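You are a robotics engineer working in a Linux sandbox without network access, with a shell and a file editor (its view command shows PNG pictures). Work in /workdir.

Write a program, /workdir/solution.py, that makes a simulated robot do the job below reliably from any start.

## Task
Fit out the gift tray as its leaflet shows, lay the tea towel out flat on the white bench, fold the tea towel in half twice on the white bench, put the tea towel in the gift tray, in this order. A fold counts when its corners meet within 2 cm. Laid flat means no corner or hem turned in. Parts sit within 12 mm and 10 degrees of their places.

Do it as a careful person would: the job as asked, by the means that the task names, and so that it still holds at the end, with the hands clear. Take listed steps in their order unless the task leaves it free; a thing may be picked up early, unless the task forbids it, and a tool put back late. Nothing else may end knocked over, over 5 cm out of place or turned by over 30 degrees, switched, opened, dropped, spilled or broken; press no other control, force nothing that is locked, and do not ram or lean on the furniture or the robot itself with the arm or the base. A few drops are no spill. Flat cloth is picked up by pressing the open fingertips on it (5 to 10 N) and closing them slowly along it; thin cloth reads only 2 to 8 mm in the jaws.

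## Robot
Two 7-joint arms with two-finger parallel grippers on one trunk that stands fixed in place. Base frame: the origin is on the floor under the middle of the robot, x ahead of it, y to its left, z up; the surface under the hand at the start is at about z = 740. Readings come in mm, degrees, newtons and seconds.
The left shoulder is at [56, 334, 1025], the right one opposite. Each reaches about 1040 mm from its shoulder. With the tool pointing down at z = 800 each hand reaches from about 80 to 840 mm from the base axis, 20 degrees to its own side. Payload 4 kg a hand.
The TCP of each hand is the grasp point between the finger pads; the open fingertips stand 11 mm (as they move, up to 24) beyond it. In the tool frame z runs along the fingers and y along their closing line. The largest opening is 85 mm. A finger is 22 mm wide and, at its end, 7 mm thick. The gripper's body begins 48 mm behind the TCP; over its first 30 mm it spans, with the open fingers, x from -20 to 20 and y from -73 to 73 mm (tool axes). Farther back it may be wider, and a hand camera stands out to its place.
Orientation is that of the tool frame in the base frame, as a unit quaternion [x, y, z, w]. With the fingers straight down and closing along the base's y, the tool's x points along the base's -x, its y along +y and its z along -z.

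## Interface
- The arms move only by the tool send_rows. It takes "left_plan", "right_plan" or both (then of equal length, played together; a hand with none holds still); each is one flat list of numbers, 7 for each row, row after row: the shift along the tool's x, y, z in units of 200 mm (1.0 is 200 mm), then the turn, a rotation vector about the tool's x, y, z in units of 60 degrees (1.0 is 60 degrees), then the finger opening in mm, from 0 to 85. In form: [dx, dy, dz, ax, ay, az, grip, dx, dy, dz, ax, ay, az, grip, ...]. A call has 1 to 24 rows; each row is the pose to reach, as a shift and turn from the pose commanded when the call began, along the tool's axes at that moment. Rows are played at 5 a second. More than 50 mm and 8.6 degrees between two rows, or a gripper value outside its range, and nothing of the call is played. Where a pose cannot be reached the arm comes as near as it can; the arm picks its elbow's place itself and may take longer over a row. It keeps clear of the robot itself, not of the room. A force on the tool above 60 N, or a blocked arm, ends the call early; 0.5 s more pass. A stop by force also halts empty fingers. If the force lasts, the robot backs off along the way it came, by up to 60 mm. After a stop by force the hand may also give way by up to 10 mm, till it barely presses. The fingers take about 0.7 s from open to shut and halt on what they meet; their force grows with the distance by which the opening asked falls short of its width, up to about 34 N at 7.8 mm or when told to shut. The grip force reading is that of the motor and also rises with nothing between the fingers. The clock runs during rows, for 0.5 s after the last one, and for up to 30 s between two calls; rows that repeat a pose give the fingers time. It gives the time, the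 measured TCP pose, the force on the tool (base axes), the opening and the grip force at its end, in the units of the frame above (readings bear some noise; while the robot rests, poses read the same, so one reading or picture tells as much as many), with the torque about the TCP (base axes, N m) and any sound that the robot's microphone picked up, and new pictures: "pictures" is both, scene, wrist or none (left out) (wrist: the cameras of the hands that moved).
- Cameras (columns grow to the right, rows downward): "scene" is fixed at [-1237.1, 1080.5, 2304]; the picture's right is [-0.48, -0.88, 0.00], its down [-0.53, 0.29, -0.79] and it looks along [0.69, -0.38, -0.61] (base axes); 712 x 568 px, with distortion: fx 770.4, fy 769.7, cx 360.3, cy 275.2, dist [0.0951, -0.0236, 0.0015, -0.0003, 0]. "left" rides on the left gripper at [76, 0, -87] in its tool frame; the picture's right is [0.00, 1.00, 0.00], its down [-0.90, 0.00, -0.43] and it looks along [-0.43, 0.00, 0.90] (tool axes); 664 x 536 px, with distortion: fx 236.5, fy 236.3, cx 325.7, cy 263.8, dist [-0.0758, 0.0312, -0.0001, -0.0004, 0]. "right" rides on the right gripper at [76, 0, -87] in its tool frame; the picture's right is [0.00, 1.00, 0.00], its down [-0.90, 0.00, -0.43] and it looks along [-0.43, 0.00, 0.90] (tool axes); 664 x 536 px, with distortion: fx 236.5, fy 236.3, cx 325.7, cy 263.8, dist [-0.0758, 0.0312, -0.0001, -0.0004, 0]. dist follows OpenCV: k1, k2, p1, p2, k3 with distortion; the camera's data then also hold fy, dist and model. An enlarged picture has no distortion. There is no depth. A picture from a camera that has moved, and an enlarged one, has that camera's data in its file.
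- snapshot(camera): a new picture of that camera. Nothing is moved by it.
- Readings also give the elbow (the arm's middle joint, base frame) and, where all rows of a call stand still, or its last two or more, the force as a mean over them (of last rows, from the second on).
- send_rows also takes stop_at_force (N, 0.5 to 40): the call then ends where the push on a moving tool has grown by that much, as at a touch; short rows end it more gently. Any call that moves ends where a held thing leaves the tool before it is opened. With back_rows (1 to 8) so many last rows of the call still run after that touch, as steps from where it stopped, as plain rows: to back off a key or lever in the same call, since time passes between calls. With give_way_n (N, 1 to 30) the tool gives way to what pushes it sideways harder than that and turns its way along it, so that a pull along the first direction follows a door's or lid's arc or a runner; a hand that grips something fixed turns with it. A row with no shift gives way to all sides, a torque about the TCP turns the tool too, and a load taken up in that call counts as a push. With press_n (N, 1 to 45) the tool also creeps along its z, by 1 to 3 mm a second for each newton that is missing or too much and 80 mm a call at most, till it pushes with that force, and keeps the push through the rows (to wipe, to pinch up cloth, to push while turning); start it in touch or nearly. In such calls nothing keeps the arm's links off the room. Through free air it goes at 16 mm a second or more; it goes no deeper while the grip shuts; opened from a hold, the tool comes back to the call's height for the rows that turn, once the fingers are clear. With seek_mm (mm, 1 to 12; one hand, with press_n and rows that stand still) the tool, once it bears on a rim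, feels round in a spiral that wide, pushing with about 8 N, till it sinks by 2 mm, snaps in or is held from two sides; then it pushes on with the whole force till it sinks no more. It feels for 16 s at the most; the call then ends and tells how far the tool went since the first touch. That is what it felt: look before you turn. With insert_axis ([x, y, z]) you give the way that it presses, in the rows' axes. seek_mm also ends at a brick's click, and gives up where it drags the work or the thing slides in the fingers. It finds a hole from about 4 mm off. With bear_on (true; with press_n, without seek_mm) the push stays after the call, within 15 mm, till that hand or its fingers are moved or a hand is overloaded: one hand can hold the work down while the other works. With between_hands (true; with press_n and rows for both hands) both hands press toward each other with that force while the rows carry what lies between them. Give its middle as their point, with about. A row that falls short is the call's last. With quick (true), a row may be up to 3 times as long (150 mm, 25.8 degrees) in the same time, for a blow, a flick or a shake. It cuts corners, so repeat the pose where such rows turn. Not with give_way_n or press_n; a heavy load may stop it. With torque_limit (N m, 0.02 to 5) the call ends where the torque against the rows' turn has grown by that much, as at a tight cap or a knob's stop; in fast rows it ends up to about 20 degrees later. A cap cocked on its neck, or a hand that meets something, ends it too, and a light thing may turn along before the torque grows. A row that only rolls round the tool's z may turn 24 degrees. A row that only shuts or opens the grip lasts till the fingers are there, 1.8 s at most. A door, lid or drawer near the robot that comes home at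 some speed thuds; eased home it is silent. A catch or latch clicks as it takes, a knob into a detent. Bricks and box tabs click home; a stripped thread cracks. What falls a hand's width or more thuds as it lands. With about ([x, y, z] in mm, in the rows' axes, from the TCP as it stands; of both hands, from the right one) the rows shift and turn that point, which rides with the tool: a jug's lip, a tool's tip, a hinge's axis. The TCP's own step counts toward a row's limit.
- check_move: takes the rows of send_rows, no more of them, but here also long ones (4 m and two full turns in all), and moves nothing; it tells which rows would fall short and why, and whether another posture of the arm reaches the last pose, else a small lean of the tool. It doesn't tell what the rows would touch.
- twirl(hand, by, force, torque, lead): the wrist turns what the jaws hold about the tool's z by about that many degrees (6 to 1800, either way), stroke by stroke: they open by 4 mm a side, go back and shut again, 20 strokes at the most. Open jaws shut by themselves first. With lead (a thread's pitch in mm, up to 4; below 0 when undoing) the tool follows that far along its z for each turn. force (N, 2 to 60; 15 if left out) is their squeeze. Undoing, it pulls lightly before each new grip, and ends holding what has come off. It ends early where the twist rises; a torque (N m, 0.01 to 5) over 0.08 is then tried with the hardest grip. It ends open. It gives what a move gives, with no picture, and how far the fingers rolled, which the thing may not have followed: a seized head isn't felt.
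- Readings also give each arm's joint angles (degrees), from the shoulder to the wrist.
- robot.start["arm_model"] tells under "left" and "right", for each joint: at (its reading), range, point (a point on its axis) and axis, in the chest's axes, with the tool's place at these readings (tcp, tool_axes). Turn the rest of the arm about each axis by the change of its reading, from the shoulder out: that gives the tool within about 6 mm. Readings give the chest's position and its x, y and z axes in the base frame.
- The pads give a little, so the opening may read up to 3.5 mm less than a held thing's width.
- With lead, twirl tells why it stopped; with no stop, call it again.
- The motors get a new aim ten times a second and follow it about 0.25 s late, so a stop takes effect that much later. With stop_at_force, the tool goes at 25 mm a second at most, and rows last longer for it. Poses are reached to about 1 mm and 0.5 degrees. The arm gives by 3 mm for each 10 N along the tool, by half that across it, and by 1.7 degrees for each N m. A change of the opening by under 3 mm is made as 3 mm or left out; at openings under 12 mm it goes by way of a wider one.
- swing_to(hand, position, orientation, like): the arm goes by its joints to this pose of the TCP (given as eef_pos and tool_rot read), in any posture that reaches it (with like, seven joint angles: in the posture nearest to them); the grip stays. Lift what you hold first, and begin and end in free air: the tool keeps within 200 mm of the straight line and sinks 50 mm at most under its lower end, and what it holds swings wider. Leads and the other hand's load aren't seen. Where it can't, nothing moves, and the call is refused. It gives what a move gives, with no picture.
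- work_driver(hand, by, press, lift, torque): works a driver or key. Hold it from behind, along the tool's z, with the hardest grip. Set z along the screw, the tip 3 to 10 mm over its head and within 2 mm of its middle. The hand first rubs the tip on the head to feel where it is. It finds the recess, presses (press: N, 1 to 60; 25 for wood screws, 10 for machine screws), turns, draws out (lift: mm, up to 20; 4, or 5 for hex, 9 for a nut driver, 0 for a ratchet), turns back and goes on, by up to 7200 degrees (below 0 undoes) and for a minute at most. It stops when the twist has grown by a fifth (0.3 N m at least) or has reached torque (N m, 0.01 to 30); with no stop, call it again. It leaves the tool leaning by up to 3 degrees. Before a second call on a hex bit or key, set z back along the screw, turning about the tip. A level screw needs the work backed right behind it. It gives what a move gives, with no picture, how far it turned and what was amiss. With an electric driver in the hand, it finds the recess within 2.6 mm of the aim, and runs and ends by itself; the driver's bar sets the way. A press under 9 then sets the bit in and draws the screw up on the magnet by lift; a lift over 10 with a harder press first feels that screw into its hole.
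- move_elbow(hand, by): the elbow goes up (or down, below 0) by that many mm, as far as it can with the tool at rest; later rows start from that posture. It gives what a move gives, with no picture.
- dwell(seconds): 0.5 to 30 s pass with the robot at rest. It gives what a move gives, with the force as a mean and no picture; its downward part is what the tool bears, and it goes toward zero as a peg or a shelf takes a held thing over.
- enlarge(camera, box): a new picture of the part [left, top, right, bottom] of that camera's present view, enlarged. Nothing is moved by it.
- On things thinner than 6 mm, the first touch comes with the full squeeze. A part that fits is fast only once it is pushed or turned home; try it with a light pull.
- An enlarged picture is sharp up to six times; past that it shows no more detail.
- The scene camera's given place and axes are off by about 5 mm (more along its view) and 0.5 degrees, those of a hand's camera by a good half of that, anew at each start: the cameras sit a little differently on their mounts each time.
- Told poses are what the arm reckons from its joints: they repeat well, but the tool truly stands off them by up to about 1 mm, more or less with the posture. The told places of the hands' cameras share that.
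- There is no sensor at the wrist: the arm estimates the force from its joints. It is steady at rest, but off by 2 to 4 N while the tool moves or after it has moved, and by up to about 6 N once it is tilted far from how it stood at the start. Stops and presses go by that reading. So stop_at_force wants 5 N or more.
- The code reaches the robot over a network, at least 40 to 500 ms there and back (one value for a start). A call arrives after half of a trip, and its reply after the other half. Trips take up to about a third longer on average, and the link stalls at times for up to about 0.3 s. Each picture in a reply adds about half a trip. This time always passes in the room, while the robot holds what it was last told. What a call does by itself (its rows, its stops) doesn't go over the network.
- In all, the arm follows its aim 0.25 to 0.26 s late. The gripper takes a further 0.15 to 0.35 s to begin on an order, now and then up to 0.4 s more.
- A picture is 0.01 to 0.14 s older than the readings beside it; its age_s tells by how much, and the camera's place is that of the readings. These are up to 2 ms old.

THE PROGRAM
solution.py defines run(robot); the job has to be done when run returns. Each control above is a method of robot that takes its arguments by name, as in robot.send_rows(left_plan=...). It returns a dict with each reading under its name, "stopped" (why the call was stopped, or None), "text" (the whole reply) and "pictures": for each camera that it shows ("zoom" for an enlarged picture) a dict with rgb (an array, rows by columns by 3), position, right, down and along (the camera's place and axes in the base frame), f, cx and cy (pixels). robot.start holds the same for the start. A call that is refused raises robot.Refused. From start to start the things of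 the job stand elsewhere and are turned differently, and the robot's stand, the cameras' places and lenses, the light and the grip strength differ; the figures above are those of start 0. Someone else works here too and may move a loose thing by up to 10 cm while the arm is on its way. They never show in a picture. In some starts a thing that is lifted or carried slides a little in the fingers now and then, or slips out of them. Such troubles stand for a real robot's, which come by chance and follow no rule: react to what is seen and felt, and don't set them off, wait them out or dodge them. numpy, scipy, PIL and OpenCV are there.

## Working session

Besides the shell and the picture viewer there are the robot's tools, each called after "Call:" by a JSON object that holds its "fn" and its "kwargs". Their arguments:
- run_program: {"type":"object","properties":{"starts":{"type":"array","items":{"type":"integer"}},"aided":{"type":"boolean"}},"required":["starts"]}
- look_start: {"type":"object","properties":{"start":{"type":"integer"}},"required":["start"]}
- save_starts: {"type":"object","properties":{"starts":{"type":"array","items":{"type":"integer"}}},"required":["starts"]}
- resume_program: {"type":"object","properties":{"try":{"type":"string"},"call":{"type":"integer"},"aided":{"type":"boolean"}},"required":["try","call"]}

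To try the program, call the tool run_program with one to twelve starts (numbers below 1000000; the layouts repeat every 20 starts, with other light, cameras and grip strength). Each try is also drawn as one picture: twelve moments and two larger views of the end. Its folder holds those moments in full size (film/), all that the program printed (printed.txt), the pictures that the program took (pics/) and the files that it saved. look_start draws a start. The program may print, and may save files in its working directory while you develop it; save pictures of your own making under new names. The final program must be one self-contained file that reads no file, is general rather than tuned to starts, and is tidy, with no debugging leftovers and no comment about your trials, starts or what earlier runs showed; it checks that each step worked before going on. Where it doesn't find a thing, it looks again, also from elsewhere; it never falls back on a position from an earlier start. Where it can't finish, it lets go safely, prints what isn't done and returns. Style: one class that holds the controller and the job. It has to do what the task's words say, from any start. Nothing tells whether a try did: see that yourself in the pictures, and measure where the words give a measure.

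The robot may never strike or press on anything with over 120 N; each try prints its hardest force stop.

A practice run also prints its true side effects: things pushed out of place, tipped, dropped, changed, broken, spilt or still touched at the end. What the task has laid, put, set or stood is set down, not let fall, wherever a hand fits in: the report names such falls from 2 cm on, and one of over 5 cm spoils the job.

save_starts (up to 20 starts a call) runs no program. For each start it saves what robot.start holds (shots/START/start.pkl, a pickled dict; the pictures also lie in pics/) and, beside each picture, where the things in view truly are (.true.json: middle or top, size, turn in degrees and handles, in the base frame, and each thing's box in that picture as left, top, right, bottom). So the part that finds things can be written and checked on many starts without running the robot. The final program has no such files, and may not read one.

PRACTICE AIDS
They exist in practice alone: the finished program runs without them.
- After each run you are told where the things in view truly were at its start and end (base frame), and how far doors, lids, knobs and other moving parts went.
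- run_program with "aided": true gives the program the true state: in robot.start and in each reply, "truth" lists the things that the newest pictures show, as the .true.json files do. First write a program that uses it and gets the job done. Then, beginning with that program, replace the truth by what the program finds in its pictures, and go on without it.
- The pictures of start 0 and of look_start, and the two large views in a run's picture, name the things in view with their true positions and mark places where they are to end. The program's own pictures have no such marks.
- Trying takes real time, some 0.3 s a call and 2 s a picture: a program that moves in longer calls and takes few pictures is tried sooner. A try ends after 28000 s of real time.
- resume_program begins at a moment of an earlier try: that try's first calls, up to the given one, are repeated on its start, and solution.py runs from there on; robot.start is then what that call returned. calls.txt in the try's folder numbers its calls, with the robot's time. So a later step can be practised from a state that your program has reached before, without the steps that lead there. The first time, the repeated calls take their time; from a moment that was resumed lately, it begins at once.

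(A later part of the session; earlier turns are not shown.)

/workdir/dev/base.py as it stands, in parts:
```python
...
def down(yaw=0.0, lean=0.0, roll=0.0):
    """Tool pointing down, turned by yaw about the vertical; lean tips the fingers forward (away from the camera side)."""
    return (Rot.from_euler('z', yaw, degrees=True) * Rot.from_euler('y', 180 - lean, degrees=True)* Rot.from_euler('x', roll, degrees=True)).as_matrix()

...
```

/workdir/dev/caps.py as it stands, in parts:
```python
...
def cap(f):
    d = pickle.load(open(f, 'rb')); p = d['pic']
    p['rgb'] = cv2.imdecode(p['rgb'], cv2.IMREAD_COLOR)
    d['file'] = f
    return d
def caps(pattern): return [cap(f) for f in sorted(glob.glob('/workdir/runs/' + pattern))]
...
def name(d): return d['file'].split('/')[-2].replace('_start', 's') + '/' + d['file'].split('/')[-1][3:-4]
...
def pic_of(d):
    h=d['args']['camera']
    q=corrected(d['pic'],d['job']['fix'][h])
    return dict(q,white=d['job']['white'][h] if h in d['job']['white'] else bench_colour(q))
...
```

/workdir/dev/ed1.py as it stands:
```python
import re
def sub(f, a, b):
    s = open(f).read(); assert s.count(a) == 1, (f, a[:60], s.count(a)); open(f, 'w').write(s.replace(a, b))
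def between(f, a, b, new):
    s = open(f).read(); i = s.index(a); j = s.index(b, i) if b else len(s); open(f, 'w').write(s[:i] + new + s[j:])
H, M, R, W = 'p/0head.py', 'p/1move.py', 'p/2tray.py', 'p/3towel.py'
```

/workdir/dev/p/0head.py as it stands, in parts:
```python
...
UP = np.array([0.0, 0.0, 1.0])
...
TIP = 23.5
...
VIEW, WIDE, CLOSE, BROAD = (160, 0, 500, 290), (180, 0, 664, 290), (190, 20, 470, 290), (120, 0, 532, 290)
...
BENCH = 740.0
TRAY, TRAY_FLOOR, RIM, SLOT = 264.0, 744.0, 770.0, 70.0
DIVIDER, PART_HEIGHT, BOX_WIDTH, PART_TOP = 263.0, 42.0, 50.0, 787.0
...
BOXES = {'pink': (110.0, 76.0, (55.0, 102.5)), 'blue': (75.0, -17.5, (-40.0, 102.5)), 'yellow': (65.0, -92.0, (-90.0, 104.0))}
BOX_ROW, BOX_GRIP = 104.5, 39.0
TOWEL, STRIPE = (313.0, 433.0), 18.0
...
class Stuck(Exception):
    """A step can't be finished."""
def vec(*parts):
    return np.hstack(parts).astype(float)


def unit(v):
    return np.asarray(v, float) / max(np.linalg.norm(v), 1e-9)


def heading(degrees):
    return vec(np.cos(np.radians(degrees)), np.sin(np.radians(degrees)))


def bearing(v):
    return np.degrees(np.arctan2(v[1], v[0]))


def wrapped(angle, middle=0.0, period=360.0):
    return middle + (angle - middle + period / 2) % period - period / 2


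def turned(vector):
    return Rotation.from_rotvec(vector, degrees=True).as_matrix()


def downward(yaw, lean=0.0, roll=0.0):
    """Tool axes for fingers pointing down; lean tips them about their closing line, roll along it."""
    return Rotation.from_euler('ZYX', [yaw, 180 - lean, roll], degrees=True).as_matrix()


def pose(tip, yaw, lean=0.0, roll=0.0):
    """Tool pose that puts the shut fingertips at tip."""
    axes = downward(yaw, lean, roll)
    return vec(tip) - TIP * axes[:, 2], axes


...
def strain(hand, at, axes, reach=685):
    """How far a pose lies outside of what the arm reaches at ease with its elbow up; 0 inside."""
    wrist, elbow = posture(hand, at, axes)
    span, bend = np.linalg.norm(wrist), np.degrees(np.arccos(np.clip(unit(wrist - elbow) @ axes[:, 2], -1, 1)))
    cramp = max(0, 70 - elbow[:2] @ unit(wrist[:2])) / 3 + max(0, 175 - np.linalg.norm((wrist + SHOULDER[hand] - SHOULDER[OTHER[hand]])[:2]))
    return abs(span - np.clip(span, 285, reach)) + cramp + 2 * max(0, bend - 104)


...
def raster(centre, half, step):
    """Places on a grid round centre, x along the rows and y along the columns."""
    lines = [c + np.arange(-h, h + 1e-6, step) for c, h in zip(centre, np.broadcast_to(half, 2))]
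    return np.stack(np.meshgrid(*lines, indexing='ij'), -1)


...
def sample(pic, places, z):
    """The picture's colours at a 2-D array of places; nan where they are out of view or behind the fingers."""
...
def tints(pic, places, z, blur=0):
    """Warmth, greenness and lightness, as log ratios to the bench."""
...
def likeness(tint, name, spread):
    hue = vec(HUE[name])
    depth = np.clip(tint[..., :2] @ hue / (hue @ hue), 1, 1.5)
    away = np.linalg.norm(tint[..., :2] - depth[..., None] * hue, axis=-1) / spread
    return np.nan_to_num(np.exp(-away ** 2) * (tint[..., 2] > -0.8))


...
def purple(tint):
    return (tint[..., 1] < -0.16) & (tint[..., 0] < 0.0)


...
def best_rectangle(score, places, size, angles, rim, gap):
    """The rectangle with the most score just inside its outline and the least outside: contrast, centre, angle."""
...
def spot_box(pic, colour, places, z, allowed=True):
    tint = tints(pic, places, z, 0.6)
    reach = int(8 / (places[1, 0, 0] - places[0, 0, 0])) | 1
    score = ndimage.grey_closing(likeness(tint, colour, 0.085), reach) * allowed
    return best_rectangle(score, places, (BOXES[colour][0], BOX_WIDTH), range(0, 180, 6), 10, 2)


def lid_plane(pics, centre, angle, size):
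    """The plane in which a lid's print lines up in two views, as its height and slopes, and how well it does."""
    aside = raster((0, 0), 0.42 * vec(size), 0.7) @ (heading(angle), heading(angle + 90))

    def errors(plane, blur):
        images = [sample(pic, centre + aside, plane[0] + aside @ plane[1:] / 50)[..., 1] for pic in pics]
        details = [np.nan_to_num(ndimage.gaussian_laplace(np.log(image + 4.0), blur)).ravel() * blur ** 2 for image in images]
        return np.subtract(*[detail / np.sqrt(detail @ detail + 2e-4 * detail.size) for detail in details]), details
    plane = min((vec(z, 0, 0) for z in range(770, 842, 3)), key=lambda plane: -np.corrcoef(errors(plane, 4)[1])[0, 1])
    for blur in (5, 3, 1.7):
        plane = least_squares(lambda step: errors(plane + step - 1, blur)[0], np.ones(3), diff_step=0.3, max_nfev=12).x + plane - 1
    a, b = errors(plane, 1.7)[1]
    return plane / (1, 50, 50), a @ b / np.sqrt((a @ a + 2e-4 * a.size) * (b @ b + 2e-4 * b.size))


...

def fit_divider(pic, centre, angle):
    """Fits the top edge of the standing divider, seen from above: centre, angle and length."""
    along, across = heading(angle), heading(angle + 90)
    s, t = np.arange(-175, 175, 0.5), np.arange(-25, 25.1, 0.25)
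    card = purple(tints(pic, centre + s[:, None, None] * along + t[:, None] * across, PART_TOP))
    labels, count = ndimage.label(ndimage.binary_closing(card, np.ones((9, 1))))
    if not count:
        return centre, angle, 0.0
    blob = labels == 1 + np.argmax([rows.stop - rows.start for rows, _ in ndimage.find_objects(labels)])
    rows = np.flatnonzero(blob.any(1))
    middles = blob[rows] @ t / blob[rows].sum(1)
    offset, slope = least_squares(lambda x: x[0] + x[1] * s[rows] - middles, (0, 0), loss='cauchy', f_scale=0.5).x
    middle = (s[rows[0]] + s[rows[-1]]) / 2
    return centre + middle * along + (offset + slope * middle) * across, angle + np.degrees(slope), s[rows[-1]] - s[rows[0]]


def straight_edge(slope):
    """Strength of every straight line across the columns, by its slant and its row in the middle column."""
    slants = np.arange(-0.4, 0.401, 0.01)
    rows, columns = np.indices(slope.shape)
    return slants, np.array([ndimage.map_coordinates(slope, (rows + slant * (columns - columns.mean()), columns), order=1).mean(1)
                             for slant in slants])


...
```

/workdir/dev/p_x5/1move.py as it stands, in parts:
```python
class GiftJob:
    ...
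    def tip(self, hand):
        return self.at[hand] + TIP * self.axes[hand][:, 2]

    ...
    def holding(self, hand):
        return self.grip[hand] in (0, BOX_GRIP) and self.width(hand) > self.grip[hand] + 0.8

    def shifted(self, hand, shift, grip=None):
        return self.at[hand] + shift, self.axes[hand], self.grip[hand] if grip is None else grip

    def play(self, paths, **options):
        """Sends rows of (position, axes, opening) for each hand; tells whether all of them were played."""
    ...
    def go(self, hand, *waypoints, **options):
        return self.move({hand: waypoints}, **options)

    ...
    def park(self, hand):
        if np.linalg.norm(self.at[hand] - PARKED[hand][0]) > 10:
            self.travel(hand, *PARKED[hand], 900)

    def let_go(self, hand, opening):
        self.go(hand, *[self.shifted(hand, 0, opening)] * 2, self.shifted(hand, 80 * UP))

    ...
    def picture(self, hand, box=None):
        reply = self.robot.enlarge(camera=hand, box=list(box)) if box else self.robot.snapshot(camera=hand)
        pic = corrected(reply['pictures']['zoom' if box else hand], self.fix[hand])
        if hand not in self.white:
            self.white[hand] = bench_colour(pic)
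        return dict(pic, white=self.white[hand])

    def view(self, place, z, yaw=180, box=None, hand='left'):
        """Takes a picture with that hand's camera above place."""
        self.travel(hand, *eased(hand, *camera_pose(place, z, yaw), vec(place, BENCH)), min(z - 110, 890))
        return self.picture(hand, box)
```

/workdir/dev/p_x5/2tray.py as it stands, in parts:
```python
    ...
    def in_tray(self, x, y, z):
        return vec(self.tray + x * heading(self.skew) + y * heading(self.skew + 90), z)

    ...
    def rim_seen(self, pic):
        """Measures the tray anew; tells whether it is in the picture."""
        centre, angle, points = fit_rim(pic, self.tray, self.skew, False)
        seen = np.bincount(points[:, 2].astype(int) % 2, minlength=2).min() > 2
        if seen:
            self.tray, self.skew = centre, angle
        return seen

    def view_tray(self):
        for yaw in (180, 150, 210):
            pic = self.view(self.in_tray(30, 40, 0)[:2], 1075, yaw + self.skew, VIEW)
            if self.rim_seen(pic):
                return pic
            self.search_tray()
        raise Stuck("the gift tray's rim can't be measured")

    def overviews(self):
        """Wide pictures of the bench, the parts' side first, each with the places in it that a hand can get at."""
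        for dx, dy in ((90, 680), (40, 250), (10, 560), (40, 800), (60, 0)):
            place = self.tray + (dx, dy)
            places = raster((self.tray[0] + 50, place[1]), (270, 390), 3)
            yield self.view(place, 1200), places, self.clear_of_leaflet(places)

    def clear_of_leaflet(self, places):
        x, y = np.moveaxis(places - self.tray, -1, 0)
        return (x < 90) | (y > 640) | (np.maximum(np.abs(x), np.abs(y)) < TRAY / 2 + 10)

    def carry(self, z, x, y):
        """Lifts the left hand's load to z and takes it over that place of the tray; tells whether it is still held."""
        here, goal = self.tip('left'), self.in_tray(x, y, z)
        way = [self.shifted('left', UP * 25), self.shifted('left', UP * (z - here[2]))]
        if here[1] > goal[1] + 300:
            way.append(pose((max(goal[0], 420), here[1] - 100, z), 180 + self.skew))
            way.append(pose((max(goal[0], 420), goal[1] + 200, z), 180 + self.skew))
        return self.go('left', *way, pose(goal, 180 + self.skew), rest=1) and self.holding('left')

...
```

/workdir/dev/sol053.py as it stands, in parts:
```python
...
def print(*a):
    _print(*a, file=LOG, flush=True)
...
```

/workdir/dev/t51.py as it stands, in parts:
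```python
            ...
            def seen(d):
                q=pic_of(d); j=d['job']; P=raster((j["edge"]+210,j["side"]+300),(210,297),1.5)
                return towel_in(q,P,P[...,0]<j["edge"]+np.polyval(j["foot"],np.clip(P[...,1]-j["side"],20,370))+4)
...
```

```bash
cd /workdir/dev; cat > /tmp/e.py <<'E'
from ed1 import *
sub(H, "BOX_ROW, BOX_GRIP = 104.5, 39.0", "BOX_ROW, BOX_GRIP = 104.5, 33.0")
between(H, 'def lid_plane(', 'def fit_divider(', '''def face_plane(pics, centre, aside):
    """The plane in which places round centre look alike in two views, as its height and slopes, and how alike."""
    def details(plane, blur):
        images = [sample(pic, centre + aside, plane[0] + aside @ plane[1:] / 50)[..., 1] for pic in pics]
        fine = [np.nan_to_num(ndimage.gaussian_laplace(np.log(image + 4.0), blur)).ravel() * blur ** 2 for image in images]
        return [detail / np.sqrt(detail @ detail + 2e-4 * detail.size) for detail in fine]
    plane = max((vec(z, 0, 0) for z in range(770, 842, 3)), key=lambda plane: np.dot(*details(plane, 4)))
    for blur in (5, 3, 1.7):
        plane += least_squares(lambda x: np.subtract(*details(plane + x - 1, blur)), np.ones(3), diff_step=0.3, max_nfev=12).x - 1
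    return plane / (1, 50, 50), np.dot(*details(plane, 1.7))


def fit_box(pics, colour, centre, angle):
    """A box's upper face in two views: its middle, its axes, whether it is the printed lid and how plainly it shows."""
    size, flat = vec(BOXES[colour][0], BOX_WIDTH), (heading(angle), heading(angle + 90))
    plane, match = face_plane(pics, centre, raster((0, 0), 0.42 * size, 0.7) @ flat)
    printed = max(np.nanstd(tints(pic, centre + raster((0, 0), (18, 8), 0.7) @ flat, plane[0])[..., 2]) for pic in pics) > 0.15
    if not printed:
        plane, size = vec(np.clip(plane[0], 783, 800) if match > 0.6 else 791, 0, 0), size - (0, 5)
    normal = unit(vec(-plane[1:], 1))
    along = unit(np.cross(vec(flat[1], 0), normal))
    axes, local = np.column_stack([along, np.cross(normal, along), normal]), raster((0, 0), (85, 55), 1)
    points = vec(centre, plane[0]) + local @ axes[:, :2].T
    scores = [ndimage.grey_closing(likeness(tints(pic, points[..., :2], points[..., 2], 0.6), colour, 0.085), 9) for pic in pics]
    contrast, shift, turn = best_rectangle(np.minimum(*scores), local, size, np.arange(-12, 13, 1.5), 6, 0)
    return vec(centre, plane[0]) + axes[:, :2] @ shift, axes @ turned(turn * UP), printed, contrast


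''')
between(H, 'def fit_divider(', 'def straight_edge(', '''def fit_divider(pic, centre, angle, z=PART_TOP):
    """Fits the divider, seen from above with its top at that height: centre, angle, length and width."""
    along, across = heading(angle), heading(angle + 90)
    s, t = np.arange(-175, 175, 0.5), np.arange(-40, 40.1, 0.25)
    card = purple(tints(pic, centre + s[:, None, None] * along + t[:, None] * across, z))
    labels, count = ndimage.label(ndimage.binary_closing(card, np.ones((9, 1))))
    if not count:
        return centre, angle, 0.0, 0.0
    blob = labels == 1 + np.argmax([rows.stop - rows.start for rows, _ in ndimage.find_objects(labels)])
    width = np.median(blob.sum(1)[blob.any(1)]) / 4
    rows = np.flatnonzero(blob.sum(1) / 4 > (width > 20) * width / 2)
    middles = blob[rows] @ t / blob[rows].sum(1)
    offset, slope = least_squares(lambda x: x[0] + x[1] * s[rows] - middles, (0, 0), loss='cauchy', f_scale=0.5).x
    middle = (s[rows[0]] + s[rows[-1]]) / 2
    return centre + middle * along + (offset + slope * middle) * across, angle + np.degrees(slope), np.ptp(s[rows]), width


''')
between(R, '    def carry(', None, '''    def carry(self, hand, z, x, y):
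        """Lifts the hand's load to z and takes it over that place of the tray; tells whether it is still held."""
        here, goal = self.tip(hand), self.in_tray(x, y, z)
        way = [self.shifted(hand, UP * 25), self.shifted(hand, UP * (z - here[2]))] * int(here[2] < z)
        if here[1] > goal[1] + 300:
            way.append(pose((max(goal[0], 420), here[1] - 100, z), 180 + self.skew))
            way.append(pose((max(goal[0], 420), goal[1] + 200, z), 180 + self.skew))
        return self.go(hand, *way, pose(goal, 180 + self.skew), rest=1) and self.holding(hand)

    def take(self, hand, top, axes, depth, opening, widths):
        """Grips the thing whose top has that middle; tells whether something within those widths is in the fingers."""
        grasp = top + (depth - TIP) * axes[:, 2]
        self.go(hand, (grasp - 45 * axes[:, 2], axes, opening), rest=2)
        if self.go(hand, (grasp, axes), step=15, rest=1, stop_at_force=12):
            self.play({hand: [self.shifted(hand, 0, BOX_GRIP * (widths[0] > BOX_GRIP))] * 3})
            if widths[0] < self.width(hand) < widths[1]:
                return True
        self.let_go(hand, opening)
        return False

    def find_divider(self):
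        """The middle of the divider's top, its bearing, and whether it stands."""
        for pic, places, allowed in self.overviews():
            contrast, centre, angle = max((best_rectangle(purple(tints(pic, places, z, 0.6)) & allowed, places, size, range(-90, 90, 3), 10, 10)
                                           for z, size in ((PART_TOP - 7, (255, 8)), (BENCH + 8, (255, 36)))), key=lambda fit: fit[0])
            z = PART_TOP
            for _ in range(3 * (contrast > 0.45)):
                pic = self.view(centre - 35 * heading(180 + angle), 1075, 180 + angle, VIEW)
                guess, (centre, angle, length, width) = centre, fit_divider(pic, centre, angle, z)
                if abs(length - DIVIDER) < 10 and np.linalg.norm(centre - guess) < 15 and (width < 20 or z < PART_TOP):
                    return vec(centre, z), wrapped(angle, 0, 180), width < 20
                if width > 20:
                    z = np.clip(pic['position'][2] - (pic['position'][2] - z) * DIVIDER / length, BENCH + 3, PART_TOP - 1)
        raise Stuck("the divider wasn't found")

    def raise_divider(self, top, angle):
        """Picks up the fallen divider by its edges and passes it to the right hand; tells whether that holds it."""
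        place = top[:2] - 45 * heading(angle)
        self.go('left', (*pose(vec(place, top[2] + 30), 180 + angle), 54), rest=2)
        self.go('left', pose(vec(place, top[2] + 2), 180 + angle), step=12, stop_at_force=12)
        self.play({'left': [self.shifted('left', 0, opening) for opening in [54] * 6 + [49, 44, BOX_GRIP, BOX_GRIP]]}, press_n=7)
        passed = False
        if self.holding('left') and self.carry('left', 880, -45, 135):
            self.go('left', pose(self.in_tray(-45, 135, 900), 180 + self.skew, 0, -45), rest=1)
            along, across, normal = self.axes['left'].T
            axes = np.column_stack([along, -normal, across])
            top = self.tip('left') - 4 * normal - 105 * along - PART_HEIGHT / 2 * across
            self.go('right', (top - 160 * across, axes))
            passed = self.holding('left') and self.take('right', top, axes, 17, 26, (0.8, 5.5))
        if self.holding('left') and not passed:
            self.park('right')
            self.set_aside(0)
        self.let_go('left', 56)
        self.park('left')
        return passed

    def divider_seated(self):
        slot = self.in_tray(0, SLOT, 0)[:2]
        centre, angle, length, width = fit_divider(self.view_tray(), slot, self.skew)
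        return length > 230 and width < 20 and abs((centre - slot) @ heading(self.skew + 90)) < 6 and abs(angle - self.skew) < 3

    def seat_divider(self, hand, offset):
        """Presses the divider, held that far from its middle, down lightly and jiggles it into its slots."""
        yaw = 180 + self.skew
        middle, k = self.in_tray(offset, SLOT, 800), np.arange(10)
        self.go(hand, pose(middle, yaw), rest=2)
        self.play({hand: [self.shifted(hand, 0)] * 6}, press_n=6)
        for size in (1, 1.7, 2.4, 3, 3, 4, 5, 6):
            if self.tip(hand)[2] < 775 or self.width(hand) < 1:
                break
            k += 10
            waves = size * np.sin(2 * np.pi * k[:, None] / (10, 6, 14))
            self.play({hand: [(vec(middle[:2] + wave[:2], self.at[hand][2]), downward(yaw + 0.3 * wave[2]), 0) for wave in waves]}, press_n=6)
        self.play({hand: [self.shifted(hand, 0)] * 4}, press_n=10)

    def fit_in_divider(self):
        for offset in (0, 45, -45, 20, 75, -75, 0, 45):
            top, angle, stands = self.find_divider()
            hand, offset = ('left', offset) if stands else ('right', 60)
            if (self.take(hand, top + vec(offset * heading(angle), 0), downward(180 + angle), 17, 13, (0.8, 5.5)) if stands
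                    else self.raise_divider(top, angle)):
                if self.carry(hand, 850, offset, SLOT):
                    self.rim_seen(self.picture(hand, WIDE))
                    self.seat_divider(hand, offset)
                self.let_go(hand, 16)
            self.park('right')
            if self.divider_seated():
                return
        raise Stuck("the divider isn't in its slots")

    def measure_box(self, colour, centre, angle):
        """Looks closely at a box from both sides: the middle and axes of its upper face, and whether that is its lid."""
        pics = []
        for aside in (35, -35):
            yaw, places = wrapped(angle, 180, 180), raster(centre, 130, 2)
            pics.append(self.view(centre + aside * heading(yaw + 90), 960, yaw, CLOSE))
            contrast, centre, angle = spot_box(pics[-1], colour, places, PART_TOP, self.clear_of_leaflet(places))
            if contrast < 0.25:
                return None
        *face, contrast = fit_box(pics, colour, centre, angle)
        return face if contrast > 0.3 and face[1][2, 2] > 0.7 else None

    def find_box(self, colour):
        for pic, places, allowed in self.overviews():
            contrast, centre, angle = spot_box(pic, colour, places, PART_TOP, allowed)
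            face = contrast > 0.22 and self.measure_box(colour, centre, angle)
            if face:
                return face
        raise Stuck(f"the {colour} box wasn't found")

    def box_seated(self, colour):
        """Looks whether the box is at its place, and feels with a light press whether it is all the way down."""
        pic = self.view_tray()
        goal = self.in_tray(BOXES[colour][1], BOX_ROW, PART_TOP)
        contrast, centre, angle = spot_box(pic, colour, raster(goal[:2], 90, 2), PART_TOP)
        if contrast < 0.2 or np.linalg.norm(centre - goal[:2]) > 10:
            return False
        self.go('left', (*pose(goal + 40 * UP, 180 + self.skew), 0), rest=2)
        self.go('left', pose(goal + UP, 180 + self.skew), step=12, stop_at_force=12)
        return self.tip('left')[2] < PART_TOP + 4

    def set_aside(self, roll):
        """Sets the left hand's load down in the tray's wide bay; rolled far enough, a box topples onto another face."""
        self.go('left', pose(self.in_tray(0, -68, 835), 180 + self.skew, 0, roll), rest=1)
        self.go('left', pose(self.in_tray(0, -68, TRAY_FLOOR), 180 + self.skew, 0, roll), step=12, stop_at_force=12)

    def lower_box(self, colour):
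        """Lowers the held box where the bay has most room for it and slides it to its place."""
        _, place, entry = BOXES[colour]
        yaw = 180 + self.skew
        for dx, dy in ((0, 0), (-4, -1), (4, -1), (0, -3), (-8, 0), (8, 0)):
            self.go('left', pose(self.in_tray(entry[0] + dx, entry[1] + dy, 828), yaw), rest=1)
            if not self.holding('left'):
                return
            if self.go('left', pose(self.in_tray(entry[0] + dx, entry[1] + dy, 788), yaw), step=12, stop_at_force=12):
                self.go('left', pose(self.in_tray(entry[0] + dx, BOX_ROW, 788), yaw), pose(self.in_tray(place, BOX_ROW, 788), yaw), step=10)
                return
            self.go('left', self.shifted('left', UP * (830 - self.tip('left')[2])))
        self.set_aside(0)

    def push_box(self, colour, middle):
        """Pushes a box that stands in the narrow bay along it to its place."""
        length, place, _ = BOXES[colour]
        off = (middle - self.in_tray(place, BOX_ROW, 0))[:2] @ heading(self.skew)
        end, yaw = place + np.sign(off) * (length / 2 + 11), 180 + self.skew
        start = self.in_tray(end + off + 8 * np.sign(off), BOX_ROW, RIM + 4)
        self.go('left', (*pose(start + 40 * UP, yaw), 0), rest=2)
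        if self.go('left', pose(start, yaw), step=12, stop_at_force=12):
            self.go('left', pose(self.in_tray(end, BOX_ROW, RIM + 4), yaw), step=8, stop_at_force=12)
        self.let_go('left', 0)

    def fit_in_box(self, colour):
        for _ in range(12):
            middle, face, printed = self.find_box(colour)
            yaw = wrapped(bearing(face[:, 0]), 180, 180)
            lean, roll = np.degrees(np.arcsin(face[:2, 2] @ np.transpose([-heading(yaw), heading(yaw + 90)])))
            axes = min((downward(yaw, share * lean, share * roll * (abs(roll) > 12)) for share in (1, 0.5, 0)),
                       key=lambda axes: strain('left', middle - 55 * axes[:, 2], axes, 700))
            in_bay = np.linalg.norm((middle - self.in_tray(0, BOX_ROW, 0))[:2] / (150, 30)) < 1
            depth = np.clip(middle[2] - PART_TOP - 1, 6, 13) if in_bay else 13
            if in_bay and printed and middle[2] < PART_TOP + 5:
                self.push_box(colour, middle)
            elif not self.take('left', middle, axes, depth, 62, (46 if printed else 38, 53)):
                continue
            elif not printed:
                if self.carry('left', 855, 0, -68):
                    self.set_aside(-58)
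                self.let_go('left', self.width('left') + 8)
                continue
            else:
                if self.carry('left', 850, *BOXES[colour][2]):
                    self.rim_seen(self.picture('left', WIDE))
                    self.lower_box(colour)
                self.let_go('left', 56)
            if self.box_seated(colour):
                return
        raise Stuck(f"the {colour} box isn't at its place")
''')
sub(M, '''        self.go(hand, *[self.shifted(hand, 0, opening)] * 2, self.shifted(hand, 80 * UP))''',
'''        back = -35 * self.axes[hand][:, 2]
        self.go(hand, *[self.shifted(hand, shift, opening) for shift in (0, 0, 0, back, back + 45 * UP)])''')
E
PYTHONPATH=. python3 /tmp/e.py
cat > t60.py <<'E'
import sys,time,os
from caps import *
N={'pink':'pink notelet box','blue':'blue seal box','yellow':'yellow peg box'}
for run in sorted(glob.glob('/workdir/runs/'+sys.argv[1])):
    F=sorted(glob.glob(run+'/cap*')); k=0; seen=set(); n=int(sys.argv[2])
    while k<len(F)-2:
        if all('measurebox' in f for f in F[k:k+n]):
            D=[cap(f) for f in F[k:k+n]]; Q=[pic_of(d) for d in D][-2:]; d=D[0]; k+=n
            mid=(Q[0]['position']+Q[1]['position'])[:2]/2
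            c=min(N,key=lambda c:np.linalg.norm(np.array(d['truth'][N[c]]['centre'][:2])-mid) if N[c] in d['truth'] else 999)
            t=D[-1]['truth'][N[c]]
            if np.linalg.norm(np.array(t['centre'][:2])-mid)>55 or tuple(t['centre']) in seen: continue
            seen.add(tuple(t['centre']))
            con,cen,ang=spot_box(Q[1],c,raster(mid,130,2),PART_TOP)
            m,ax,pr,con=fit_box(Q,c,cen,ang)
            sd=max(np.nanstd(tints(pic, cen + raster((0, 0), (18, 8), 0.7) @ (heading(ang),heading(ang+90)), m[2])[..., 2]) for pic in Q)
            print(name(d),c[:4],'base %d'%np.linalg.norm(Q[1]['position']-Q[0]['position']),pr,'sd %.2f con %.2f'%(sd,con),'err',m-(25 if 80<t['tilt']<100 else 21)*ax[:,2]-t['centre'],'tilt %.1f/%d'%(np.degrees(np.arccos(ax[2,2])),t['tilt']),'yaw %.1f'%wrapped(bearing(ax[:,0])-t['yaw']-90,0,180))
        else: k+=1
E
python3 t60.py '0[45]*' 3
python3 - <<'E'
from caps import *
import sys
# divider fits, old and new
for d in caps('053_start*/cap*finddivider*')+caps('039_start57/cap*finddivider*')+caps('037_start31/cap*finddivider*'):
    if 'dist' in d['pic']:
        if d['call']>25:
            q=pic_of(d); P=raster((d['job']['tray'][0]+50,q['position'][1]),(270,390),3)
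            print('   ov',name(d),[(round(f[0],2),f[1],f[2]) for f in (best_rectangle(purple(tints(q,P,z,0.6)),P,size,range(-90,90,3),10,10) for z,size in ((780,(255,8)),(748,(255,36))))],d['truth']['purple card divider'])
        continue
    q=pic_of(d); t=d['truth']['purple card divider']; c=np.array(t['centre'][:2]); a=wrapped(bearing(-q['down'][:2]),0,180)
    print(name(d),*[np.round(v,1) for v in fit_divider(q,c+3,a)],t['centre'],t['yaw'],t['tilt'])
for d in caps('053_start*/cap*viewtray*')[::4]:
    q=pic_of(d); j=d['job']; print(name(d),*[np.round(v,1) for v in fit_divider(q,j['tray']+70*heading(j['skew']+90),j['skew'])[2:]],end=' | ')
E
```

```text
040s16/028_measurebox yell base 45 False sd 0.05 con 0.78 err [-0.1 -1.9 -1.1] tilt 0.0/90 yaw -4.0
043s12/029_measurebox yell base 47 False sd 0.01 con 0.69 err [-1.4 -1.7 -3. ] tilt 0.0/90 yaw 20.0
043s12/037_measurebox yell base 47 False sd 0.01 con 0.67 err [ 0.4 -2.  -0.5] tilt 0.0/90 yaw 19.0
043s5/024_measurebox blue base 43 True sd 0.62 con 0.84 err [-1.1 -0.2  0.1] tilt 15.9/15 yaw 1.5
043s5/028_measurebox blue base 44 True sd 0.66 con 0.83 err [-0.6 -0.9  0.7] tilt 15.6/15 yaw 1.5
043s5/032_measurebox blue base 42 True sd 0.64 con 0.83 err [-0.9 -1.   0.5] tilt 15.5/15 yaw 0.6
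043s5/036_measurebox blue base 43 True sd 0.62 con 0.85 err [-0.  -0.3 -1.2] tilt 16.2/16 yaw 0.9
046s10/044_measurebox yell base 43 True sd 0.58 con 0.46 err [-0.1  0.9  1.3] tilt 0.4/0 yaw 0.0
046s10/054_measurebox yell base 46 False sd 0.02 con 0.60 err [-0.6 -0.7 -5. ] tilt 0.0/90 yaw 86.5
046s14/031_measurebox yell base 43 True sd 0.61 con 0.85 err [-0.1 -0.7  0. ] tilt 0.7/0 yaw -0.5
048s1/025_measurebox blue base 46 False sd 0.04 con 0.71 err [1.4 0.8 1. ] tilt 0.0/90 yaw -4.0
048s2/022_measurebox yell base 23 True sd 0.63 con 0.83 err [-0.9  0.8  3.2] tilt 0.9/0 yaw 0.5
049s2/022_measurebox yell base 23 True sd 0.62 con 0.81 err [-0.2  1.3  3.1] tilt 2.3/0 yaw 0.5
052s68/023_measurebox blue base 42 True sd 0.59 con 0.87 err [-0.3  1.1  0.3] tilt 0.4/0 yaw -1.5
053s82/023_measurebox yell base 22 True sd 0.52 con 0.81 err [-0.8 -1.3  3.5] tilt 1.7/0 yaw 0.5
053s83/022_measurebox blue base 22 True sd 0.54 con 0.86 err [ 0.5 -2.8  0.6] tilt 8.2/8 yaw -0.0
053s83/027_measurebox blue base 21 True sd 0.42 con 0.74 err [-1.5 -1.7  1.3] tilt 11.8/12 yaw 2.0
053s90/017_measurebox pink base 43 True sd 0.66 con 0.59 err [-0.2  0.6  0.8] tilt 6.6/7 yaw 0.0
053s90/025_measurebox pink base 42 True sd 0.67 con 0.51 err [-1.  -0.2  1. ] tilt 8.0/8 yaw 1.5
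053s90/035_measurebox yell base 44 True sd 0.60 con 0.87 err [-0.5  0.9  0.9] tilt 0.4/0 yaw 0.5
053s90/053_measurebox yell base 42 False sd 0.03 con 0.78 err [-1.1  1.9 -5.8] tilt 0.0/90 yaw -22.0
053s97/024_measurebox blue base 49 False sd 0.02 con 0.78 err [-0.1  0.  -3. ] tilt 0.0/90 yaw 20.0
053s80/010_finddivider [435.8 565.9] -0.5 263.5 4.0 [435.0, 565.0, 767.0] -90.0 0
   ov 053s80/012_finddivider [(0.28, array([438.7, 305.9]), 66.0), (0.16, array([345.7, 335.9]), 87.0)] {'name': 'purple card divider', 'centre': [432.0, 60.0, 760.0], 'size': [3.0, 263.0, 42.0], 'yaw': -90.0, 'tilt': 20, 'foot_top_z': [740.0, 781.0]}
   ov 053s80/013_finddivider [(0.99, array([432.7,  64.8]), 0.0), (0.64, array([429.7,  52.8]), 0.0)] {'name': 'purple card divider', 'centre': [432.0, 60.0, 760.0], 'size': [3.0, 263.0, 42.0], 'yaw': -90.0, 'tilt': 20, 'foot_top_z': [740.0, 781.0]}
053s80/014_finddivider [434.1  59.6] -0.5 255.5 16.5 [432.0, 60.0, 760.0] -90.0 20
   ov 053s80/015_finddivider [(0.28, array([429.7, 286.1]), 66.0), (0.17, array([345.7, 337.1]), 87.0)] {'name': 'purple card divider', 'centre': [432.0, 77.0, 742.0], 'size': [3.0, 263.0, 42.0], 'yaw': -107.0, 'tilt': 90, 'foot_top_z': [740.0, 743.0]}
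   ov 053s80/016_finddivider [(0.58, array([429.7,  73. ]), 0.0), (1.0, array([432.7,  76. ]), 0.0)] {'name': 'purple card divider', 'centre': [432.0, 77.0, 742.0], 'size': [3.0, 263.0, 42.0], 'yaw': -107.0, 'tilt': 90, 'foot_top_z': [740.0, 743.0]}
053s80/017_finddivider [432.8  76.3] -0.4 227.5 36.8 [432.0, 77.0, 742.0] -107.0 90
053s80/018_finddivider [437.7  77. ] -0.4 227.5 36.8 [432.0, 77.0, 742.0] -107.0 90
   ov 053s80/019_finddivider [(0.94, array([426.7, 119. ]), 0.0), (0.18, array([405.7, 287. ]), -48.0)] {'name': 'purple card divider', 'centre': [432.0, 77.0, 742.0], 'size': [3.0, 263.0, 42.0], 'yaw': -107.0, 'tilt': 90, 'foot_top_z': [740.0, 743.0]}
053s80/020_finddivider [432.3  80.5] -0.5 227.5 37.0 [432.0, 77.0, 742.0] -107.0 90
053s80/021_finddivider [437.2  79. ] -0.4 227.5 37.0 [432.0, 77.0, 742.0] -107.0 90
   ov 053s80/022_finddivider [(0.19, array([450.7, 334.4]), 69.0), (0.07, array([447.7, 337.4]), 75.0)] {'name': 'purple card divider', 'centre': [432.0, 77.0, 742.0], 'size': [3.0, 263.0, 42.0], 'yaw': -107.0, 'tilt': 90, 'foot_top_z': [740.0, 743.0]}
   ov 053s80/023_finddivider [(0.84, array([432.7,  67.3]), 0.0), (0.85, array([435.7,  79.3]), 0.0)] {'name': 'purple card divider', 'centre': [432.0, 77.0, 742.0], 'size': [3.0, 263.0, 42.0], 'yaw': -107.0, 'tilt': 90, 'foot_top_z': [740.0, 743.0]}
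053s80/024_finddivider [439.3  75.3] -0.4 227.0 37.0 [432.0, 77.0, 742.0] -107.0 90
053s80/025_finddivider [438.6  76.6] -0.4 227.5 36.8 [432.0, 77.0, 742.0] -107.0 90
053s81/010_finddivider [385.7 514.9] 0.1 263.5 4.5 [385.0, 515.0, 767.0] -90.0 0
053s82/010_finddivider [379.5 600.1] -2.4 251.5 4.0 [387.0, 601.0, 767.0] -92.0 0
053s82/011_finddivider [385.6 600.2] -2.4 263.5 4.0 [387.0, 601.0, 767.0] -92.0 0
053s83/010_finddivider [382.5 651.6] 0.6 248.0 4.0 [390.0, 654.0, 767.0] -90.0 0
053s83/011_finddivider [390.3 651.6] 0.6 263.5 4.0 [390.0, 654.0, 767.0] -90.0 0
053s85/010_finddivider [486.3 557.9] 0.6 263.5 4.0 [486.0, 558.0, 767.0] -89.0 0
053s86/010_finddivider [383.7 514.6] 0.3 263.5 4.0 [385.0, 515.0, 767.0] -90.0 0
053s89/010_finddivider [387.1 651. ] -1.6 263.5 4.2 [387.0, 651.0, 767.0] -92.0 0
053s89/011_finddivider [386.9 651. ] -1.6 264.0 4.2 [387.0, 651.0, 767.0] -92.0 0
053s90/010_finddivider [409.6 594.2] 8.3 263.5 4.0 [410.0, 594.0, 767.0] -82.0 0
053s92/010_finddivider [424.5 514. ] -0.7 264.0 4.2 [423.0, 514.0, 767.0] -91.0 0
053s95/010_finddivider [506.8 667.7] 0.2 263.5 4.0 [506.0, 668.0, 767.0] -90.0 0
053s96/010_finddivider [434.8 615.5] -0.1 263.5 4.5 [435.0, 615.0, 767.0] -90.0 0
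053s97/010_finddivider [453.4 518.3] 1.3 263.5 4.2 [453.0, 518.0, 767.0] -89.0 0
   ov 053s97/011_finddivider [(0.63, array([453.6, 518.7]), 0.0), (0.26, array([447.6, 527.7]), 0.0)] {'name': 'purple card divider', 'centre': [453.0, 518.0, 767.0], 'size': [3.0, 263.0, 42.0], 'yaw': -89.0, 'tilt': 0, 'foot_top_z': [746.0, 788.0]}
053s97/012_finddivider [453.4 518.5] 1.3 263.5 4.2 [453.0, 518.0, 767.0] -89.0 0
039s57/010_finddivider [453.9 517.7] 1.6 263.5 4.0 [453.0, 518.0, 767.0] -89.0 0
   ov 039s57/011_finddivider [(0.68, array([451.1, 518.8]), 3.0), (0.29, array([445.1, 527.8]), 3.0)] {'name': 'purple card divider', 'centre': [453.0, 518.0, 767.0], 'size': [3.0, 263.0, 42.0], 'yaw': -89.0, 'tilt': 0, 'foot_top_z': [746.0, 788.0]}
039s57/012_finddivider [453.9 517.7] 1.6 263.5 4.0 [453.0, 518.0, 767.0] -89.0 0
   ov 039s57/014_finddivider [(0.58, array([451.5, 334.1]), 0.0), (1.0, array([448.5, 316.1]), 6.0)] {'name': 'purple card divider', 'centre': [446.0, 315.0, 743.0], 'size': [3.0, 263.0, 42.0], 'yaw': -84.0, 'tilt': 87, 'foot_top_z': [740.0, 745.0]}
039s57/015_finddivider [452.8 317.7] 6.8 226.5 37.0 [446.0, 315.0, 743.0] -84.0 87
039s57/016_finddivider [452.4 316.4] 6.8 227.5 36.8 [446.0, 315.0, 743.0] -84.0 87
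   ov 039s57/017_finddivider [(0.63, array([442.5, 299. ]), 0.0), (0.96, array([445.5, 314. ]), 6.0)] {'name': 'purple card divider', 'centre': [446.0, 315.0, 743.0], 'size': [3.0, 263.0, 42.0], 'yaw': -84.0, 'tilt': 87, 'foot_top_z': [740.0, 745.0]}
039s57/018_finddivider [451.8 313.2] 6.8 226.5 37.0 [446.0, 315.0, 743.0] -84.0 87
039s57/019_finddivider [452.2 314.5] 6.8 227.0 36.8 [446.0, 315.0, 743.0] -84.0 87
   ov 039s57/020_finddivider [(0.59, array([454.5, 326.7]), 0.0), (1.0, array([445.5, 317.7]), 6.0)] {'name': 'purple card divider', 'centre': [446.0, 315.0, 743.0], 'size': [3.0, 263.0, 42.0], 'yaw': -84.0, 'tilt': 87, 'foot_top_z': [740.0, 745.0]}
039s57/021_finddivider [451.  316.3] 6.8 226.0 37.0 [446.0, 315.0, 743.0] -84.0 87
039s57/022_finddivider [452.4 315.8] 6.8 227.5 36.8 [446.0, 315.0, 743.0] -84.0 87
   ov 039s57/023_finddivider [(0.58, array([448.5, 356.3]), 9.0), (1.0, array([448.5, 317.3]), 6.0)] {'name': 'purple card divider', 'centre': [446.0, 315.0, 743.0], 'size': [3.0, 263.0, 42.0], 'yaw': -84.0, 'tilt': 87, 'foot_top_z': [740.0, 745.0]}
039s57/024_finddivider [451.8 321. ] 6.8 227.5 37.0 [446.0, 315.0, 743.0] -84.0 87
039s57/025_finddivider [451.7 318.7] 6.8 227.5 36.8 [446.0, 315.0, 743.0] -84.0 87
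   ov 039s57/026_finddivider [(0.35, array([454.5, 257.2]), 0.0), (0.13, array([430.5, 173.2]), -33.0)] {'name': 'purple card divider', 'centre': [446.0, 315.0, 743.0], 'size': [3.0, 263.0, 42.0], 'yaw': -84.0, 'tilt': 87, 'foot_top_z': [740.0, 745.0]}
037s31/006_finddivider [501. 584.] 3.3 0.0 0.0 [498.0, 581.0, 767.0] -87.0 0
037s31/009_finddivider [503. 563.] 3.0 0.0 0.0 [500.0, 560.0, 751.0] 93.0 119
037s31/010_finddivider [503. 563.] 3.0 0.0 0.0 [500.0, 560.0, 751.0] 93.0 119
   ov 037s31/011_finddivider [(0.0, array([ 260. , -220.8]), -90.0), (0.0, array([ 260. , -220.8]), -90.0)] {'name': 'purple card divider', 'centre': [500.0, 560.0, 751.0], 'size': [3.0, 263.0, 42.0], 'yaw': 93.0, 'tilt': 119, 'foot_top_z': [740.0, 763.0]}
037s31/012_finddivider [503. 563.] 2.7 0.0 0.0 [500.0, 560.0, 751.0] 93.0 119
037s31/013_finddivider [503. 563.] 3.2 0.0 0.0 [500.0, 560.0, 751.0] 93.0 119
   ov 037s31/014_finddivider [(0.0, array([260. ,  88.8]), -90.0), (0.0, array([260. ,  88.8]), -90.0)] {'name': 'purple card divider', 'centre': [500.0, 560.0, 751.0], 'size': [3.0, 263.0, 42.0], 'yaw': 93.0, 'tilt': 119, 'foot_top_z': [740.0, 763.0]}
037s31/015_finddivider [503. 563.] 3.2 0.0 0.0 [500.0, 560.0, 751.0] 93.0 119
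037s31/016_finddivider [503. 563.] 3.2 0.0 0.0 [500.0, 560.0, 751.0] 93.0 119
   ov 037s31/017_finddivider [(0.0, array([260. , 341.8]), -90.0), (0.0, array([260. , 341.8]), -90.0)] {'name': 'purple card divider', 'centre': [500.0, 560.0, 751.0], 'size': [3.0, 263.0, 42.0], 'yaw': 93.0, 'tilt': 119, 'foot_top_z': [740.0, 763.0]}
037s31/018_finddivider [503. 563.] 3.4 0.0 0.0 [500.0, 560.0, 751.0] 93.0 119
037s31/019_finddivider [503. 563.] 3.1 0.0 0.0 [500.0, 560.0, 751.0] 93.0 119
   ov 037s31/020_finddivider [(0.0, array([ 260., -471.]), -90.0), (0.0, array([ 260., -471.]), -90.0)] {'name': 'purple card divider', 'centre': [500.0, 560.0, 751.0], 'size': [3.0, 263.0, 42.0], 'yaw': 93.0, 'tilt': 119, 'foot_top_z': [740.0, 763.0]}
053s80/011_viewtray 0.0 0.0 | 053s81/012_viewtray 261.5 6.5 | 053s81/026_viewtray 261.0 10.5 | 053s82/035_viewtray 262.0 7.8 | 053s83/020_viewtray 261.0 6.8 | 053s83/112_viewtray 261.5 6.8 | 053s85/024_viewtray 261.0 7.8 | 053s86/012_viewtray 261.0 7.2 | 053s86/025_viewtray 261.0 11.0 | 053s89/025_viewtray 261.0 7.8 | 053s89/068_viewtray 261.5 8.0 | 053s90/067_viewtray 261.0 6.5 | 053s92/016_viewtray 261.5 6.8 | 053s92/028_viewtray 261.5 10.0 | 053s95/012_viewtray 261.0 7.0 | 053s95/025_viewtray 261.5 11.5 | 053s96/024_viewtray 261.5 11.5 | 053s97/014_viewtray 261.0 6.8 | 053s97/052_viewtray 261.0 7.5 | 
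```

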